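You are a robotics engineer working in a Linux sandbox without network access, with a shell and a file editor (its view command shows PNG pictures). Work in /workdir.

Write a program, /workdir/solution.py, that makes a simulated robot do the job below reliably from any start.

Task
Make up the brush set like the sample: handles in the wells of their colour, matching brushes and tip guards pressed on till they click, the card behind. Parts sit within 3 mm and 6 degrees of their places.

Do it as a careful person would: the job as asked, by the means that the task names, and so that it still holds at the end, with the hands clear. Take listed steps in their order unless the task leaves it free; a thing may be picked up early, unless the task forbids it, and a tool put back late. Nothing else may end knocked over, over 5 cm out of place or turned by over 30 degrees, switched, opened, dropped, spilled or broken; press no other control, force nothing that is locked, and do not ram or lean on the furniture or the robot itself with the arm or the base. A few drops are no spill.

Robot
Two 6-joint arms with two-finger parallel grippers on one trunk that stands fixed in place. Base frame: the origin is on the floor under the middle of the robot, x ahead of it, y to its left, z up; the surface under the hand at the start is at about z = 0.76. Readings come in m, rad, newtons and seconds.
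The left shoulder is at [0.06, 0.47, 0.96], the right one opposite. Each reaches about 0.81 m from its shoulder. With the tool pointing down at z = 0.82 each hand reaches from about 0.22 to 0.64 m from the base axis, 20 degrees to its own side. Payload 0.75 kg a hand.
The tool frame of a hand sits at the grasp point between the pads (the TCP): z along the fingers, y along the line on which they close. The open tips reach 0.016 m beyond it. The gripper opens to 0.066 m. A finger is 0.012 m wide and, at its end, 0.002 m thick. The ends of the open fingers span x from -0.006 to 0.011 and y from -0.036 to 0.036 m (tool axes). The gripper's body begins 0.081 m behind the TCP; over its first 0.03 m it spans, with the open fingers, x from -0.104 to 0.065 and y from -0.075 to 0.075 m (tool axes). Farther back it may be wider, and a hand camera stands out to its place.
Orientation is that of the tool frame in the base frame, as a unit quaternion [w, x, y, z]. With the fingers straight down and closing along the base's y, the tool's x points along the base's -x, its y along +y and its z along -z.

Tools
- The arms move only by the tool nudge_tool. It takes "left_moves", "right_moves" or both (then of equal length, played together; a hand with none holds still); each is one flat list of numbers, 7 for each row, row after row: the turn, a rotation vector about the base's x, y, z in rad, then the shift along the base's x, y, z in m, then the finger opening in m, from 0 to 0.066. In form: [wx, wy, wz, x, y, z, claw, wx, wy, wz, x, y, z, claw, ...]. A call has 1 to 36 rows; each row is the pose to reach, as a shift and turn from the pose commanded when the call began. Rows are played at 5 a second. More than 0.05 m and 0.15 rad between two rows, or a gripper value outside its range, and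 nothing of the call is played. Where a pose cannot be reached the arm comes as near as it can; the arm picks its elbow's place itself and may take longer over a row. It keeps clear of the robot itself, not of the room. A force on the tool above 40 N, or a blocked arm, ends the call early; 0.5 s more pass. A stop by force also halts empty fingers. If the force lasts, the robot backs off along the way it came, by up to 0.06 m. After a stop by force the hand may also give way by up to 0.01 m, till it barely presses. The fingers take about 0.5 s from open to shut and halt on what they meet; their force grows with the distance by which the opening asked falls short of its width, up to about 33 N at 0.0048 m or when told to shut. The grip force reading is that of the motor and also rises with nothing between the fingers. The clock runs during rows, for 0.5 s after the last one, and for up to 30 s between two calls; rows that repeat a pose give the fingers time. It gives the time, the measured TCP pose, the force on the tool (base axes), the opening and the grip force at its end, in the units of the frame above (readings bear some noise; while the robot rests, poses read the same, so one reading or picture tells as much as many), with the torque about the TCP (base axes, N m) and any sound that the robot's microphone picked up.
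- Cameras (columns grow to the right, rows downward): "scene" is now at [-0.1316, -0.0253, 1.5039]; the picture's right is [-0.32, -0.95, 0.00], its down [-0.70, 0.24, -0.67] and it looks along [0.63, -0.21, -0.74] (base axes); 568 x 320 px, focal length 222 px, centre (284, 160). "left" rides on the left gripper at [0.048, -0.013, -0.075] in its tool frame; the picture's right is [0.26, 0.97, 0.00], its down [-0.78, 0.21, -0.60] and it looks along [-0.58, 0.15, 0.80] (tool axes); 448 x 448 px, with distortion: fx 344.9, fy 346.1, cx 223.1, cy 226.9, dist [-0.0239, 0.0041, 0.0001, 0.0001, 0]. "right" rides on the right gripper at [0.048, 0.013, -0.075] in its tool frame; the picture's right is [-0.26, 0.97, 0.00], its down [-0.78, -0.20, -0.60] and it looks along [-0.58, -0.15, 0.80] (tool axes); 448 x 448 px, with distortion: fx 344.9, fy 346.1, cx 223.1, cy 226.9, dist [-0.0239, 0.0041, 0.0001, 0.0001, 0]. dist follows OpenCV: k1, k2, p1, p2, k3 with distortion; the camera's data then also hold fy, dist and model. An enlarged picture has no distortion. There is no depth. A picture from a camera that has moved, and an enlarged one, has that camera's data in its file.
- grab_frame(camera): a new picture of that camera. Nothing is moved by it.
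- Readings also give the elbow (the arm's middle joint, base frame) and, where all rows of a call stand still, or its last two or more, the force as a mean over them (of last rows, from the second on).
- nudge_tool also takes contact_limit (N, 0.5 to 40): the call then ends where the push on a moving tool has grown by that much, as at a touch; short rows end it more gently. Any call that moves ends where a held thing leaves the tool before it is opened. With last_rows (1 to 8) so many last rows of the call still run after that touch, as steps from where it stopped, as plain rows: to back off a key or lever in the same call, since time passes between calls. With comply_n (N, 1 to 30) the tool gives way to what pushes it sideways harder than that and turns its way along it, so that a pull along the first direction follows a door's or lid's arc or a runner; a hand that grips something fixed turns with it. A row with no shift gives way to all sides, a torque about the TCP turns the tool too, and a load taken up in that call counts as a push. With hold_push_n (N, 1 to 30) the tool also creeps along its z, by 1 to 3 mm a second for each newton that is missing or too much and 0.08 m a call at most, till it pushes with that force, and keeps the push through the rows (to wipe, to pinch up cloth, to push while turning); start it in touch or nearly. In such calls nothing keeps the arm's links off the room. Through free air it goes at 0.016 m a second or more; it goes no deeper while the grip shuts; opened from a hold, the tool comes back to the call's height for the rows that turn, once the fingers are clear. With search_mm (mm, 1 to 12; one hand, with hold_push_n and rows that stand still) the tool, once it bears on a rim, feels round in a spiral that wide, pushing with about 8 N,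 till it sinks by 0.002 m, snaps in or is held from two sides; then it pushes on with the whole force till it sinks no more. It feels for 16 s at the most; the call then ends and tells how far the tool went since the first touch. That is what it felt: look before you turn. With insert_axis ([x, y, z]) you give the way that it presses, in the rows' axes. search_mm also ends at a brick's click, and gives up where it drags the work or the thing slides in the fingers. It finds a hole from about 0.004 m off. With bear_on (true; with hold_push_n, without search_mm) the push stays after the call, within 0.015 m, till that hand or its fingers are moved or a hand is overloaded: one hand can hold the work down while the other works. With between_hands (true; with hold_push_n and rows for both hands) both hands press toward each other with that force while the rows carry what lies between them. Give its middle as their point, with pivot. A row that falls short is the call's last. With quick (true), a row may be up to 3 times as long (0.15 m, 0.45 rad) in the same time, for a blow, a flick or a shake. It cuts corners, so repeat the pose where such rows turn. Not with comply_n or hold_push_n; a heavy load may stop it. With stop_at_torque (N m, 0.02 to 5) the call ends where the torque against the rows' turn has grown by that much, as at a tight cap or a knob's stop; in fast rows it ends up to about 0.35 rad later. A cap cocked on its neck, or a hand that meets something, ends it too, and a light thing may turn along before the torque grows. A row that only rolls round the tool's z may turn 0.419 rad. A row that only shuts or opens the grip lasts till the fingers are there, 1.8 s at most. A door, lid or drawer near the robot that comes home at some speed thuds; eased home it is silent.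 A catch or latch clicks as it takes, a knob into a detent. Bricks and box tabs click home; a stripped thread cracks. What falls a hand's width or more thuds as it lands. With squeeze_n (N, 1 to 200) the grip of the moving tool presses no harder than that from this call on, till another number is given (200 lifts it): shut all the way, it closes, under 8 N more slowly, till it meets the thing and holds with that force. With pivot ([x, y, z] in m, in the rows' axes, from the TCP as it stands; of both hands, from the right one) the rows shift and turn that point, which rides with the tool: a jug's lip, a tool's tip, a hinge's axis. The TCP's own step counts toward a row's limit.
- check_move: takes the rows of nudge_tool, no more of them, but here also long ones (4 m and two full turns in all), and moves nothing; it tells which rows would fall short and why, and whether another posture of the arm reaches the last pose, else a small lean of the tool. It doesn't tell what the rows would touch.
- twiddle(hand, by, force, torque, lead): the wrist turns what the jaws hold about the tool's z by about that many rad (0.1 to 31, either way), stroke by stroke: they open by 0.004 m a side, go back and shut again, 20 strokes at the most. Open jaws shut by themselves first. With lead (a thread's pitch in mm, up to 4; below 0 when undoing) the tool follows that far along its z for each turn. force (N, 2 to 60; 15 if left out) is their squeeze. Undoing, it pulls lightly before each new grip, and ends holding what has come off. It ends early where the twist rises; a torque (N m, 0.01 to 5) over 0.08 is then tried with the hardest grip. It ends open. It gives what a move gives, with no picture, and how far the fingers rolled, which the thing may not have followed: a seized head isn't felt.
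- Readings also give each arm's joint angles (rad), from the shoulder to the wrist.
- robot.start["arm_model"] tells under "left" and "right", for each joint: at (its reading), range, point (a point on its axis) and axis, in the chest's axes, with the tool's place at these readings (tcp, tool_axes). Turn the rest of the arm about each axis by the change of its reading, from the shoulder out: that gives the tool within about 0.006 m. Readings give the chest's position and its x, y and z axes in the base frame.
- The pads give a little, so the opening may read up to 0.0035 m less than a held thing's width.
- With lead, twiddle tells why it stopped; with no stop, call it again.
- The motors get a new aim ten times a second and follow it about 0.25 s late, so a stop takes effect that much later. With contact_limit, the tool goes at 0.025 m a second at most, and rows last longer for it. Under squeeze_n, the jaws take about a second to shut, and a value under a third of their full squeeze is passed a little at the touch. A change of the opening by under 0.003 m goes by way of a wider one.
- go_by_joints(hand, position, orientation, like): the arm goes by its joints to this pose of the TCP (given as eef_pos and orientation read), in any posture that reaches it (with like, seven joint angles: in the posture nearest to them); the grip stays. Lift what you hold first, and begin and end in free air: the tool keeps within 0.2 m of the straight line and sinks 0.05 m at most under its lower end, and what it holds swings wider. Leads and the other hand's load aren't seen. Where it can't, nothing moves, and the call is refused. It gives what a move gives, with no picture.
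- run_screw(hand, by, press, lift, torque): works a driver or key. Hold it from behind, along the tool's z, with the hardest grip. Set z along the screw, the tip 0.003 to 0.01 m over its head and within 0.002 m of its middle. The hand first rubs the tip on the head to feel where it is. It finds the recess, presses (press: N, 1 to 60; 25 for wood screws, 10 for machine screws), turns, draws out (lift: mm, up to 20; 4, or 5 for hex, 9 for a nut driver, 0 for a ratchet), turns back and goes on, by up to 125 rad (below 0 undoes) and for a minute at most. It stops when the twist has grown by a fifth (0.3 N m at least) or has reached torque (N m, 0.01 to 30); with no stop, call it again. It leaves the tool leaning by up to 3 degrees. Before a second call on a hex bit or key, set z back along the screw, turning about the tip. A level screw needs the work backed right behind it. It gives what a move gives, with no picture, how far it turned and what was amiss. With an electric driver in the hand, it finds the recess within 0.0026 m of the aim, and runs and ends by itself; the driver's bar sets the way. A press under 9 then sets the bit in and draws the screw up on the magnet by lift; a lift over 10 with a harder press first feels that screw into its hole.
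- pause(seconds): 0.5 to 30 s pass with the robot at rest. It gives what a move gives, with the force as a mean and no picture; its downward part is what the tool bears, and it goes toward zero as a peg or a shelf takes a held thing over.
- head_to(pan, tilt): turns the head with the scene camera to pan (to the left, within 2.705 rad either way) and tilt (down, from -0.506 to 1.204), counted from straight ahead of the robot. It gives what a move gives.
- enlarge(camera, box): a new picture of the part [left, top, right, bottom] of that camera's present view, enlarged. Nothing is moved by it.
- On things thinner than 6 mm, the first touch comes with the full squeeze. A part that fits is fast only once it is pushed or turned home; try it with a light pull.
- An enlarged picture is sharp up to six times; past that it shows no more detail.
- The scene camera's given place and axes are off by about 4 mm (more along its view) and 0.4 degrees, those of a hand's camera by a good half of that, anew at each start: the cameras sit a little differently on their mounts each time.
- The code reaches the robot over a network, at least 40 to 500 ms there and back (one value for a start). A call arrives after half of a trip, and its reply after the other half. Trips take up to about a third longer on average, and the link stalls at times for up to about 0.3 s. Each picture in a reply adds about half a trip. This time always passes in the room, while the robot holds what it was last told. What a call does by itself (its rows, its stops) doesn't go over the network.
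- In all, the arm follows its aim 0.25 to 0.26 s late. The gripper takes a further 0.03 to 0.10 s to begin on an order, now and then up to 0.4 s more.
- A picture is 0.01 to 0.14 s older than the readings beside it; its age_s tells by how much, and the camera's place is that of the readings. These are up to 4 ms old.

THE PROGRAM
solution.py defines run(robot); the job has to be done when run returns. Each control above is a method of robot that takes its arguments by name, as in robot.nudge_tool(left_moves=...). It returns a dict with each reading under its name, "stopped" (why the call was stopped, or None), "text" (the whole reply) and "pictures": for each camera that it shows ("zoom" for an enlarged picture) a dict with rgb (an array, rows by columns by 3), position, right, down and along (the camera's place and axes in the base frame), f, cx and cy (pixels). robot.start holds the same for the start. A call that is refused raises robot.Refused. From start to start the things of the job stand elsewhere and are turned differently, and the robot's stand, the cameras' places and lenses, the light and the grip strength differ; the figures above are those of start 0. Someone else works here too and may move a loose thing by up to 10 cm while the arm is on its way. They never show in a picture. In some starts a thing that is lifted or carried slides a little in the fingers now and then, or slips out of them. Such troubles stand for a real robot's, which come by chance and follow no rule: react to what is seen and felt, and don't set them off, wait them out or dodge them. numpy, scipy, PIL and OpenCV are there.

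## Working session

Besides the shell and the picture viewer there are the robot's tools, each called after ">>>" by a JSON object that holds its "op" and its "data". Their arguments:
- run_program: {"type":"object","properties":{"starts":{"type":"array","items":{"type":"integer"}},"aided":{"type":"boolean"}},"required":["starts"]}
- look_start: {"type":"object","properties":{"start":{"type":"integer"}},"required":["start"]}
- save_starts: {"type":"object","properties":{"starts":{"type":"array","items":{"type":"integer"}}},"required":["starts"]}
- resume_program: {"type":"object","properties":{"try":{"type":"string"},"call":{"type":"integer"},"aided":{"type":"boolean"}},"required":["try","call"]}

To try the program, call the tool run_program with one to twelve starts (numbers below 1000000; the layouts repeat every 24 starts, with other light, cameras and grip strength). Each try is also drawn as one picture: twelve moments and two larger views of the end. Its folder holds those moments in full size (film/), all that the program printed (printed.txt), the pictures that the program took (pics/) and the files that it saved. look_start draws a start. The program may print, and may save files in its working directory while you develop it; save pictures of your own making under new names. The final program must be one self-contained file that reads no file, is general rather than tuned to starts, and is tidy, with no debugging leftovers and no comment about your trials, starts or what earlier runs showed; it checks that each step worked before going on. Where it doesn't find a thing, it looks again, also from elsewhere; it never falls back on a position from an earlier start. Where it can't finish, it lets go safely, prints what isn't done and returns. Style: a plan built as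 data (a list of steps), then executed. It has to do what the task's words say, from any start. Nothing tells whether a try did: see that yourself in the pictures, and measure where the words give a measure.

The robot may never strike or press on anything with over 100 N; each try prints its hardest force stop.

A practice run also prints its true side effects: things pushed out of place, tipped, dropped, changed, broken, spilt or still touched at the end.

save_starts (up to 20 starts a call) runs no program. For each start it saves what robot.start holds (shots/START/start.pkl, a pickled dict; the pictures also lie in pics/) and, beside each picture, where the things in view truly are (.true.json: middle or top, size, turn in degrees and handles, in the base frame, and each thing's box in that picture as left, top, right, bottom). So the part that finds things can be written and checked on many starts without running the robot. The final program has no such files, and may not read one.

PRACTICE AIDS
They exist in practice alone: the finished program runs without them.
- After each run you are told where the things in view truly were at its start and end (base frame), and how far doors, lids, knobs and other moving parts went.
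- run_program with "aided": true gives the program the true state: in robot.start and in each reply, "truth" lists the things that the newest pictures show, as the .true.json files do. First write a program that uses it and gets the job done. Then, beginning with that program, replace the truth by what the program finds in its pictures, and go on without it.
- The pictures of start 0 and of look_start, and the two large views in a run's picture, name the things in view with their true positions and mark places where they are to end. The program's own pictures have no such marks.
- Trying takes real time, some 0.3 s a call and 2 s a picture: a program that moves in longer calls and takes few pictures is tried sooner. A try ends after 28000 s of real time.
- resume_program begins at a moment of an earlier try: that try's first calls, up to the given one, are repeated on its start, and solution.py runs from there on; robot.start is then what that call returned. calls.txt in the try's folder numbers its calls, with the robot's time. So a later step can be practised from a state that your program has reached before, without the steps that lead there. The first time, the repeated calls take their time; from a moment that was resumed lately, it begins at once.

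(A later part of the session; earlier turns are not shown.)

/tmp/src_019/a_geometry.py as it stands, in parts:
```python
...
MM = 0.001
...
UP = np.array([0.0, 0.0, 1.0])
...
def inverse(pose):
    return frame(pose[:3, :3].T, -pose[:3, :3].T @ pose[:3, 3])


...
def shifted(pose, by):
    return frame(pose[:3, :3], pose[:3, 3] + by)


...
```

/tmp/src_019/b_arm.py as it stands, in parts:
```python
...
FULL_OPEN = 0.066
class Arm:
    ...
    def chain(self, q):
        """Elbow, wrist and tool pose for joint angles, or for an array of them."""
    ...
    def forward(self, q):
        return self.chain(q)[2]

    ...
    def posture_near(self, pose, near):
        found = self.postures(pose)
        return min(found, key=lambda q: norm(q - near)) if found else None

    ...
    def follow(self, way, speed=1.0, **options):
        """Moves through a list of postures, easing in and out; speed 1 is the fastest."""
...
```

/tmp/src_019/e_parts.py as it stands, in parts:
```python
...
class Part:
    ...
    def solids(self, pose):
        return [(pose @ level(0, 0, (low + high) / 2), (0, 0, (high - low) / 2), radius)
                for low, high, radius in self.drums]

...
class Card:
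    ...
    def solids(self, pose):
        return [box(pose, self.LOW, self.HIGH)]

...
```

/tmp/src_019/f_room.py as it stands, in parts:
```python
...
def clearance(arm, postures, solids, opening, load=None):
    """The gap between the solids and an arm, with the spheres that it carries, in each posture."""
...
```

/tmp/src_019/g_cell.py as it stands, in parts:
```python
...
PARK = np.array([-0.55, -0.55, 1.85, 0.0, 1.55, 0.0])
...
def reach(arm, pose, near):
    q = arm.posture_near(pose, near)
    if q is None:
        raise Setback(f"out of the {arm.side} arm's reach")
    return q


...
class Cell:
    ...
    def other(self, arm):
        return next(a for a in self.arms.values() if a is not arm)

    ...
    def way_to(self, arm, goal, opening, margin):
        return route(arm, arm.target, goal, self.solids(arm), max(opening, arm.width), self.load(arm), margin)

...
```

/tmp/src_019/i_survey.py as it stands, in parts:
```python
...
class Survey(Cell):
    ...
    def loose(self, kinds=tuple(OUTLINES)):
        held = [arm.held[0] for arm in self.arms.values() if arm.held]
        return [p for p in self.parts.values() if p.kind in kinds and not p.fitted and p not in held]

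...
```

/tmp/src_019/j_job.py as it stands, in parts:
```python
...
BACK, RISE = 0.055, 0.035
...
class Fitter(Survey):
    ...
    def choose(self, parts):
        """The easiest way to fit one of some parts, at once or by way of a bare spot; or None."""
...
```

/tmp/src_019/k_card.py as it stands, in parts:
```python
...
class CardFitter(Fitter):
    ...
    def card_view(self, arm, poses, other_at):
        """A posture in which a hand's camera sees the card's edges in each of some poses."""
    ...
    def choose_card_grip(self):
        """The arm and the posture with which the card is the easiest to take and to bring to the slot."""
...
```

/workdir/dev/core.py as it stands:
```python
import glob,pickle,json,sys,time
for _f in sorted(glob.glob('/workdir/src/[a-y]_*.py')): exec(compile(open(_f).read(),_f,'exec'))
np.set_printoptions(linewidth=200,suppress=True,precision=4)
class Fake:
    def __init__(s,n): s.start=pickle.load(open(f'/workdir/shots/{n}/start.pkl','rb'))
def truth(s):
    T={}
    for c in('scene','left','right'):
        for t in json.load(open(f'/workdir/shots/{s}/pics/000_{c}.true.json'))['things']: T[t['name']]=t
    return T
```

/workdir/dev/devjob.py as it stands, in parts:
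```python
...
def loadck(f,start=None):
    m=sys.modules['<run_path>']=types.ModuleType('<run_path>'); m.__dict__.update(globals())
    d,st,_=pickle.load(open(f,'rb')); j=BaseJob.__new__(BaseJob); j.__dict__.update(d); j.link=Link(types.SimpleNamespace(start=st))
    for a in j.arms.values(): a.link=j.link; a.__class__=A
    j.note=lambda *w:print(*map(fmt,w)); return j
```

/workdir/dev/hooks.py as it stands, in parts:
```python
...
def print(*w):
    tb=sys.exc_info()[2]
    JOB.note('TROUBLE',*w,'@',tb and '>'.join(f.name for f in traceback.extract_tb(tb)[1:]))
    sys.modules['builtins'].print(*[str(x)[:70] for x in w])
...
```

```bash
cd /workdir/dev; ls ../runs/019_start38/ck* ../runs/019_start35/ck* | sed 's/.*019_//' | tr '\n' ' '; cat > t39.py <<'E'
from devjob import *
def show(j,arm,goal,op):
    way=j.way_to(arm,goal,op,.018); print('from',arm.target,'offs',arm.offsets); print(np.array(way))
    rows=[]; arm.play=lambda P,**o: rows.extend(P); arm.follow(way,1.)
    for i,r in enumerate(rows[:22]):
        e,w,t=arm.chain(r); print(i+1,(r-arm.offsets).round(2),w.round(3),t[:3,3].round(3), (clearance(arm,r,j.solids(arm),FULL_OPEN)/MM).round())
j=loadck('/workdir/runs/019_start38/ck_348.pkl'); plan=j.choose([p for p in j.loose(['guard']) if not p.doubtful]); arm=plan.arm; j.other(arm).target=PARK
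tool=arm.forward(plan.posture); show(j,arm,arm.posture_near(shifted(tool,-tool[:3,2]*BACK),plan.posture),.03)
for f in sorted(glob.glob('/workdir/runs/019_start38/ck_35*.pkl'))[:1]+sorted(glob.glob('/workdir/runs/019_start35/ck_46*.pkl'))[:1]:
    k=loadck(f); print(f,[a.target-a.offsets for a in k.arms.values()])
j=loadck(sorted(glob.glob('/workdir/runs/019_start35/ck_4[45]*.pkl'))[-1])
for a in j.arms.values(): a.target=PARK
arm,q=j.choose_card_grip(); arm.target=j.card_view(arm,[j.card.pose],PARK); tool=arm.forward(q); g=inverse(j.card.pose)@tool
show(j,arm,reach(arm,shifted(tool,UP*(.137-g[2,3])),q),.022)
E
python3 t39.py
```

```text
start35/ck_0.pkl start35/ck_123.pkl start35/ck_143.pkl start35/ck_171.pkl start35/ck_177.pkl start35/ck_200.pkl start35/ck_228.pkl start35/ck_254.pkl start35/ck_27.pkl start35/ck_283.pkl start35/ck_289.pkl start35/ck_31.pkl start35/ck_316.pkl start35/ck_344.pkl start35/ck_401.pkl start35/ck_421.pkl start35/ck_449.pkl start35/ck_459.pkl start35/ck_476.pkl start35/ck_509.pkl start35/ck_57.pkl start35/ck_81.pkl start35/ck_97.pkl start38/ck_0.pkl start38/ck_109.pkl start38/ck_139.pkl start38/ck_145.pkl start38/ck_166.pkl start38/ck_195.pkl start38/ck_221.pkl start38/ck_252.pkl start38/ck_259.pkl start38/ck_287.pkl start38/ck_31.pkl start38/ck_320.pkl start38/ck_348.pkl start38/ck_35.pkl start38/ck_351.pkl start38/ck_358.pkl start38/ck_362.pkl start38/ck_391.pkl start38/ck_406.pkl start38/ck_423.pkl start38/ck_57.pkl start38/ck_84.pkl plan green guard left 2.91 [0.6,0.4,2.5,-0.5,-0.7,0.1] 0.016 None
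from [ 1.6299  0.5556  1.1642 -0.7962  1.3289  1.5402] offs [ 0.0009 -0.0047  0.0014  0.0105 -0.002  -0.0102]
[[ 0.5753  0.1182  2.5871 -0.7875 -0.5137  0.4016]
 [ 0.563   0.2187  2.6359 -0.6507 -0.6294  0.2257]]
1 [ 1.59  0.55  1.21 -0.81  1.27  1.51] [ 0.048 -0.031  1.132] [ 0.184 -0.069  0.99 ] [111.]
2 [ 1.52  0.52  1.31 -0.81  1.14  1.43] [ 0.084 -0.019  1.118] [ 0.216 -0.062  0.974] [85.]
3 [ 1.45  0.49  1.41 -0.81  1.02  1.36] [ 0.118 -0.003  1.105] [ 0.245 -0.052  0.959] [68.]
4 [ 1.38  0.46  1.5  -0.8   0.89  1.28] [0.149 0.016 1.091] [ 0.272 -0.037  0.943] [66.]
5 [ 1.3   0.43  1.6  -0.8   0.76  1.2 ] [0.177 0.039 1.078] [ 0.295 -0.02   0.928] [77.]
6 [ 1.23  0.4   1.7  -0.8   0.64  1.12] [0.203 0.064 1.065] [ 0.315 -0.     0.913] [93.]
7 [ 1.16  0.37  1.8  -0.8   0.51  1.04] [0.224 0.092 1.053] [0.33  0.022 0.9  ] [97.]
8 [ 1.09  0.34  1.89 -0.8   0.38  0.97] [0.242 0.123 1.041] [0.342 0.045 0.887] [95.]
9 [ 1.02  0.31  1.99 -0.8   0.26  0.89] [0.255 0.154 1.03 ] [0.35  0.07  0.876] [85.]
10 [ 0.94  0.28  2.09 -0.8   0.13  0.81] [0.265 0.187 1.02 ] [0.354 0.096 0.866] [75.]
11 [ 0.87  0.25  2.19 -0.8   0.01  0.73] [0.27 0.22 1.01] [0.354 0.121 0.859] [68.]
12 [ 0.8   0.22  2.28 -0.8  -0.12  0.65] [0.27  0.253 1.001] [0.351 0.146 0.853] [65.]
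13 [ 0.73  0.19  2.38 -0.8  -0.25  0.58] [0.267 0.286 0.993] [0.344 0.17  0.85 ] [59.]
14 [ 0.65  0.16  2.48 -0.8  -0.37  0.5 ] [0.259 0.317 0.986] [0.335 0.193 0.849] [53.]
15 [ 0.58  0.13  2.58 -0.8  -0.5   0.42] [0.247 0.346 0.98 ] [0.324 0.215 0.85 ] [58.]
16 [ 0.57  0.19  2.62 -0.71 -0.59  0.3 ] [0.24  0.355 0.961] [0.316 0.222 0.833] [43.]
17 [ 0.56  0.22  2.63 -0.66 -0.63  0.24] [0.236 0.359 0.952] [0.313 0.226 0.824] [36.]
/workdir/runs/019_start38/ck_35.pkl [array([-0.5553, -0.548 ,  1.8478,  0.0061,  1.537 ,  0.0009]), array([-0.5509, -0.5453,  1.8486, -0.0105,  1.552 ,  0.0102])]
plan card 3.041 [0.6,0.7,1.4,-0.6,1.6,2.4]
from [-1.0412  0.182   2.5958 -1.8821 -1.1266  0.4019] offs [-0.0109  0.0055 -0.0066  0.0176  0.0104 -0.1203]
[[-0.2375 -0.3     1.6     0.      0.9     0.    ]
 [ 0.5732  0.5685  1.3767 -0.6013  1.7184  2.3047]
 [ 0.5661  0.6478  1.3311 -0.6022  1.6869  2.3185]]
1 [-1.01  0.17  2.58 -1.86 -1.09  0.51] [ 0.178 -0.663  0.969] [ 0.319 -0.569  0.864] [45.]
2 [-0.98  0.14  2.54 -1.77 -1.    0.5 ] [ 0.191 -0.669  0.979] [ 0.34  -0.596  0.868] [66.]
3 [-0.94  0.12  2.49 -1.69 -0.91  0.48] [ 0.205 -0.673  0.991] [ 0.36  -0.623  0.876] [82.]
4 [-0.9   0.1   2.45 -1.6  -0.82  0.46] [ 0.219 -0.676  1.004] [ 0.379 -0.648  0.888] [93.]
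5 [-0.87  0.08  2.4  -1.52 -0.73  0.44] [ 0.232 -0.678  1.017] [ 0.397 -0.671  0.904] [107.]
6 [-0.83  0.06  2.36 -1.43 -0.63  0.42] [ 0.246 -0.678  1.032] [ 0.413 -0.692  0.923] [124.]
7 [-0.78  0.03  2.29 -1.32 -0.51  0.4 ] [ 0.264 -0.676  1.054] [ 0.432 -0.716  0.953] [143.]
8 [-0.73 -0.    2.23 -1.2  -0.38  0.37] [ 0.28  -0.672  1.077] [ 0.447 -0.734  0.986] [131.]
9 [-0.68 -0.03  2.17 -1.08 -0.25  0.35] [ 0.296 -0.664  1.102] [ 0.458 -0.745  1.019] [117.]
10 [-0.63 -0.07  2.1  -0.96 -0.12  0.32] [ 0.309 -0.655  1.128] [ 0.467 -0.75   1.051] [109.]
11 [-0.58 -0.1   2.04 -0.84  0.01  0.3 ] [ 0.32  -0.643  1.155] [ 0.473 -0.748  1.08 ] [113.]
12 [-0.52 -0.13  1.98 -0.72  0.14  0.27] [ 0.328 -0.629  1.183] [ 0.477 -0.739  1.107] [125.]
13 [-0.47 -0.16  1.91 -0.6   0.27  0.24] [ 0.333 -0.614  1.211] [ 0.479 -0.725  1.131] [139.]
14 [-0.42 -0.19  1.85 -0.48  0.39  0.22] [ 0.335 -0.598  1.239] [ 0.481 -0.703  1.152] [156.]
15 [-0.37 -0.22  1.79 -0.36  0.52  0.19] [ 0.334 -0.58   1.267] [ 0.481 -0.676  1.172] [174.]
16 [-0.32 -0.25  1.72 -0.24  0.65  0.17] [ 0.329 -0.563  1.294] [ 0.48  -0.643  1.191] [194.]
17 [-0.27 -0.28  1.66 -0.12  0.78  0.14] [ 0.321 -0.546  1.321] [ 0.475 -0.605  1.21 ] [216.]
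18 [-0.22 -0.3   1.6  -0.02  0.9   0.14] [ 0.313 -0.53   1.343] [ 0.469 -0.567  1.224] [235.]
19 [-0.18 -0.25  1.59 -0.06  0.94  0.27] [ 0.333 -0.522  1.334] [ 0.479 -0.555  1.202] [212.]
20 [-0.13 -0.2   1.58 -0.09  0.99  0.39] [ 0.352 -0.512  1.324] [ 0.487 -0.543  1.18 ] [190.]
21 [-0.08 -0.15  1.57 -0.12  1.03  0.52] [ 0.37  -0.5    1.313] [ 0.494 -0.53   1.159] [168.]
22 [-0.04 -0.1   1.56 -0.16  1.08  0.65] [ 0.387 -0.487  1.301] [ 0.499 -0.517  1.138] [147.]
```

```bash
cd /workdir; ls src dev runs | head -150; wc -l src/*.py; cat src/k_card.py
```

```text
dev:
__pycache__
a.txt
b.txt
build.py
cal.pkl
colstat.py
core.py
devjob.py
ed.py
ex.py
ex2.py
ex3.py
ex4.py
hooks.py
kin.py
lay2.py
lg.sh
old_j_job.txt
old_k_card.txt
refit.py
stats.py
t1.py
t10.py
t11.py
t12.py
t13.py
t14.py
t15.py
t16.py
t17.py
t18.py
t19.py
t2.py
t20.py
t21.py
t22.py
t23.py
t24.py
t25.py
t26.py
t27.py
t28.py
t29.py
t3.py
t30.py
t31.py
t32.py
t33.py
t34.py
t35.py
t36.py
t37.py
t38.py
t39.py
t4.py
t5.py
t6.py
t7.py
t8.py
t9.py
tile.py
vis0.py

runs:
002_start1
004_start0
005_start0
006_start0
006_start1
006_start4
007_start0
007_start1
007_start2
007_start3
007_start4
007_start5
007_start6
007_start7
007_start8
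008_start0
009_start0
010_start0
010_start3
010_start5
010_start7
011_start0
011_start3
011_start5
011_start7
012_start0
012_start3
012_start5
012_start7
013_start5
014_start5
015_start5
016_start11
016_start13
016_start17
016_start4
017_start0
017_start1
017_start13
017_start17
018_start26
018_start27
018_start28
018_start29
018_start30
018_start31
018_start33
018_start41
019_start32
019_start34
019_start35
019_start36
019_start38
019_start39
019_start40
019_start42

src:
a_geometry.py
b_arm.py
c_vision.py
d_stand.py
e_parts.py
f_room.py
g_cell.py
h_find.py
i_survey.py
j_job.py
k_card.py
l_plan.py
   104 src/a_geometry.py
   259 src/b_arm.py
   223 src/c_vision.py
   127 src/d_stand.py
   126 src/e_parts.py
   157 src/f_room.py
   289 src/g_cell.py
   184 src/h_find.py
   230 src/i_survey.py
   369 src/j_job.py
   191 src/k_card.py
    87 src/l_plan.py
  2346 total
# ---------------------------------------------------------------- the card

# The card is taken near an end, clear of the brushes: at these heights, with these tilts of the fingers.
CARD_GRIP_X = 0.074
CARD_GRIPS = [(0.102, tilt) for tilt in (25, 30, 35, 45, 55)] + [(0.07, tilt) for tilt in (55, 65, 78)]

# Places of the card's lower corner under the hand: mm toward the slot's far end, behind the slot and
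# above the ledge; then the degrees by which the far corner is raised.
CARD_WAITING = (0, 20, 22, 0)
CARD_ENTERING = ((5, 6, 12, 5), (5, 6, 2.5, 5),          # just over the ledge
                 (5, -2.5, 2.5, 5),                      # against the step
                 (5, -2, -7, 5))                         # down it into the slot
CARD_SINKING = ((-3.5, 0, -7, 5),                        # against the slot's near end
                (-2, 0, -14, 2.5), (-1.5, 0, -SLOT_DEPTH / MM, 0))
CARD_AIMS = ((0, 0), (-2, -2), (0, 3), (3, -4))          # further tries go a little elsewhere


def flat_in_grip(held):
    """A card's pose in the tool frame, set into the plane between the pads."""
    normal = np.array([0, np.sign(held[1, 1]), 0])
    grip = carry(inverse(held), (0, 0, 0)) * (1, 0, 1)
    axes = turn(turn_between(held[:3, 1], normal)) @ held[:3, :3]
    return frame(axes, -axes @ grip)


class CardFitter(Fitter):

    def sight_card(self, camera, poses, spread, sides=True, mend=np.eye(4)):
        """The card's pose, near one of some poses, as a camera sees it; mend corrects the camera's place."""
        pic, holder = self.picture(camera, self.card.surround(poses[0], 0.02), 6), self.holder()
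        pic.pose = mend @ pic.pose
        pic = self.screened(pic, carry(poses[0], UP * 0.06), [self.card])
        if holder:
            pic = pic.behind(finger_bodies(holder.pose, 0.008) + hand_bodies(holder.pose))
        borders = self.card.borders(sides)
        pose, _, share = fit_edges(pic, snap_to_edges(pic, poses, spread, borders), spread, borders, 1.5 * MM)
        self.drawn(pic, pose, borders, f"card {share:.2f}")
        if share < 0.4:
            raise Setback("the card is not where it should be")
        return pose

    def card_view(self, arm, poses, other_at):
        """A posture in which a hand's camera sees the card's edges in each of some poses."""
        middle, eye, rated = carry(poses[0], UP * 0.05), self.eye(arm.side), []
        corners = np.array([(-0.085, 0, 0.02), (-0.085, 0, 0.115), (0.085, 0, 0.115), (0.085, 0, 0.02)])
        edges = np.linspace(corners[:-1], corners[1:], 24).transpose(1, 0, 2)
        other = self.other(arm).forward(other_at)
        for cost, q in self.viewpoints(arm, middle, 0.3, range(-70, 71, 10), (15, 30, 45, 60), other_at):
            tool = arm.forward(q)
            eye.pose = tool @ arm.mount
            view = self.screened(eye.behind(finger_bodies(tool, FULL_OPEN) + hand_bodies(other)), middle, [self.card])
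            left, top, right = np.min([[view.shows(view.project(carry(pose, edge)), 10).mean() for edge in edges]
                                       for pose in poses], 0)
            facing = abs(unit(middle - eye.pose[:3, 3]) @ poses[0][:3, 1])
            rated.append((0.1 * cost - 2 * top - max(left, right) - 0.5 * min(left, right) - 4 * min(facing, 0.7), q))
        if not rated:
            raise Setback("the card cannot be looked at")
        return min(rated, key=cost_of)[1]

    def card_stances(self, arm, grasp):
        return stances(arm, [self.seat(self.card) @ grasp], self.solids(arm, [self.card], BOARD, PARK), 0.004, RISE, 0.02)

    def choose_card_grip(self):
        """The arm and the posture with which the card is the easiest to take and to bring to the slot."""
        plans = []
        for arm in self.arms.values():
            solids = self.solids(arm, [self.card], BOARD, PARK)
            for end in (1, -1):
                for height, tilt in CARD_GRIPS:
                    axes = tool_axes(np.pi * (end > 0), tilt * DEG)
                    grasp = frame(axes, (CARD_GRIP_X * end, 0, height) - axes @ (PAD_MIDDLE, 0, 0.007))
                    plans += [(taking + leaving + 0.2 * norm((q - there)[3:]), arm, q)
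                              for taking, _, q in stances(arm, [self.card.pose @ grasp], solids, 0.02, 0, 0.04)
                              for leaving, _, there in self.card_stances(arm, grasp)]
        if not plans:
            raise Setback("no hand can bring the card to the slot")
        self.note("plan card", *min(plans, key=cost_of)[::2])
        return min(plans, key=cost_of)[1:]

    def take_card(self, arm, q):
        card = self.card
        grasp = inverse(card.pose) @ arm.forward(q)
        self.park(self.other(arm))
        self.travel(arm, self.card_view(arm, [card.pose], PARK), FULL_OPEN)
        before = card.pose  # dev
        card.pose = self.sight_card(arm.side, [card.pose @ level(0, 0, 0, yaw * DEG) for yaw in (0, -2, 2, -4, 4, -6, 6)],
                                    np.diag((np.array([4, 4, 1.5, 1, 1, 2]) * UNITS) ** 2))
        self.note("card", card.pose[:3, 3], twist_to(before, card.pose) / UNITS)
        tool = card.pose @ grasp
        self.travel(arm, reach(arm, shifted(tool, UP * (card.HIGH[2] + 0.022 - grasp[2, 3])), q), 0.022)
        arm.settle(shifted(tool, UP * 0.012), UP, 1.2 * MM, 3)
        arm.glide(tool, 0.2)
        self.state(arm, "at")
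        self.shut_on(arm, card)
        arm.held = card, flat_in_grip(arm.held[1])
        self.lift(arm)

    def sight_held_card(self, arm, mend, sides):
        """Measures with the other hand's camera how the card sits in the fingers, in which it can swing.

        Gives the heights of its lower corners over the slot's floor.
        """
        card, held = arm.held
        self.check_grip(arm, card)
        pivot = arm.pose @ level(PAD_MIDDLE, 0, 0.01)
        poses = [pivot @ frame(about(1, swing * DEG)) @ inverse(pivot) @ arm.pose @ held
                 for swing in sorted(np.arange(-18, 19, 1.5), key=abs)]
        swing = np.r_[np.cross(pivot[:3, 1], (poses[0] - pivot)[:3, 3]), pivot[:3, 1]] * 1.5 * DEG
        spread = np.outer(swing, swing) + (upright_spread(3 * MM, 2 * MM, 1.2 * DEG) if sides else
                                           upright_spread(0.3 * MM, 2 * MM, 0.3 * DEG))
        seen = self.sight_card(self.other(arm).side, poses, spread, sides, mend)
        self.note("card seen", twist_to(inverse(self.stand) @ poses[0], inverse(self.stand) @ seen) / UNITS,
                  "off seat", twist_to(np.eye(4), inverse(self.seat(card)) @ seen) / UNITS)
        arm.held = card, flat_in_grip(inverse(arm.pose) @ seen)
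        return self.corner_heights(seen)

    def corner_heights(self, pose):
        return carry(inverse(self.seat(self.card)) @ pose, [(-0.085, 0, 0), (0.085, 0, 0)])[:, 2]

    def slot_card(self, arm):
        """Feels the card's near corner into the slot and to its end, then swings the rest down."""
        card, watcher = self.card, self.other(arm)
        end = np.sign(inverse(arm.held[1])[0, 3])
        corner = np.array([end * 0.085, 0, 0])

        def card_at(place, aim=(0, 0)):
            toward, behind, above = np.add(place[:3], (*aim, 0)) * MM
            raised = frame(about(1, end * place[3] * DEG), corner + (-end * toward, behind, above))
            return self.mouth(card) @ raised @ level(*-corner)

        def move(places, aim=(0, 0)):
            for place in places:
                arm.glide(card_at(place, aim) @ inverse(arm.held[1]), 0.1)
                self.state(arm, f"card {place} {(carry(inverse(self.mouth(card)) @ arm.pose @ arm.held[1], corner) - corner).round(4) / MM}")

        def corner_depth():
            return -carry(inverse(self.mouth(card)) @ self.pose_of(card), corner)[2]

        self.check_grip(arm, card)
        found = self.card_stances(arm, inverse(arm.held[1]))
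        if not found:
            raise Setback("the card cannot be brought to the slot as it is held")
        near = min(found, key=lambda stance: stance[0] + 0.2 * norm(stance[2] - arm.target))[2]
        waiting = reach(arm, card_at(CARD_WAITING) @ inverse(arm.held[1]), near)
        post = self.card_view(watcher, [card_at(CARD_WAITING), self.seat(card)], waiting)
        self.travel(watcher, post, FULL_OPEN, 0.025)
        mend = self.stand @ inverse(self.fit_set(self.picture(watcher.side), self.stand))
        if self.way_to(arm, waiting, arm.opening, 0.012) is None:
            self.park(watcher)
        self.travel(arm, waiting, margin=0.012)
        if norm(watcher.target - post) > 0.01:
            self.travel(watcher, post, FULL_OPEN, 0.025)
        for aim in CARD_AIMS:
            self.sight_held_card(arm, mend, True)
            move(CARD_ENTERING, aim)
            if corner_depth() > 3.5 * MM:
                move(CARD_SINKING, aim)
                if self.sight_held_card(arm, mend, False).max() < SLOT_DEPTH - 8 * MM:
                    break
            self.back_off(arm, UP * (0.012 + max(0, corner_depth())))
            move([CARD_WAITING])
        else:
            raise Setback("the card does not go into the slot")
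        move(CARD_SINKING[-1:], (1, 0))
        self.let_go(arm, 0.009, RISE)
        card.pose, card.sunk = self.seat(card), HIDDEN_WHEN_FITTED["card"]
        self.check_card(watcher, mend)

    def check_card(self, arm, mend):
        """Looks whether the card is down in the slot at both ends."""
        seat = self.seat(self.card)
        poses = [seat @ level(0, 0, abs(lean) * 0.085) @ frame(about(1, lean))
                 for lean in np.array([0, 2, -2, 5, -5]) * DEG]
        seen = self.sight_card(arm.side, poses, upright_spread(MM, 3 * MM, DEG), False, mend)
        self.note("card corners", self.corner_heights(seen) / MM)
        self.card.fitted = bool(np.abs(self.corner_heights(seen)).max() < 5 * MM)

    def fit_card(self):
        """Does the next thing toward having the card in the slot."""
        card = self.at_work = self.card
        if self.holder():
            return self.slot_card(self.holder())
        if card.pose is None:
            return self.search([card])
        if self.near_seat(card, card.pose, 0.01):
            left = self.arms["left"]
            self.park(self.other(left))
            self.travel(left, self.card_view(left, [card.pose], PARK), FULL_OPEN, 0.025)
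            self.check_card(left, np.eye(4))
        if not card.fitted:
            self.take_card(*self.choose_card_grip())
```

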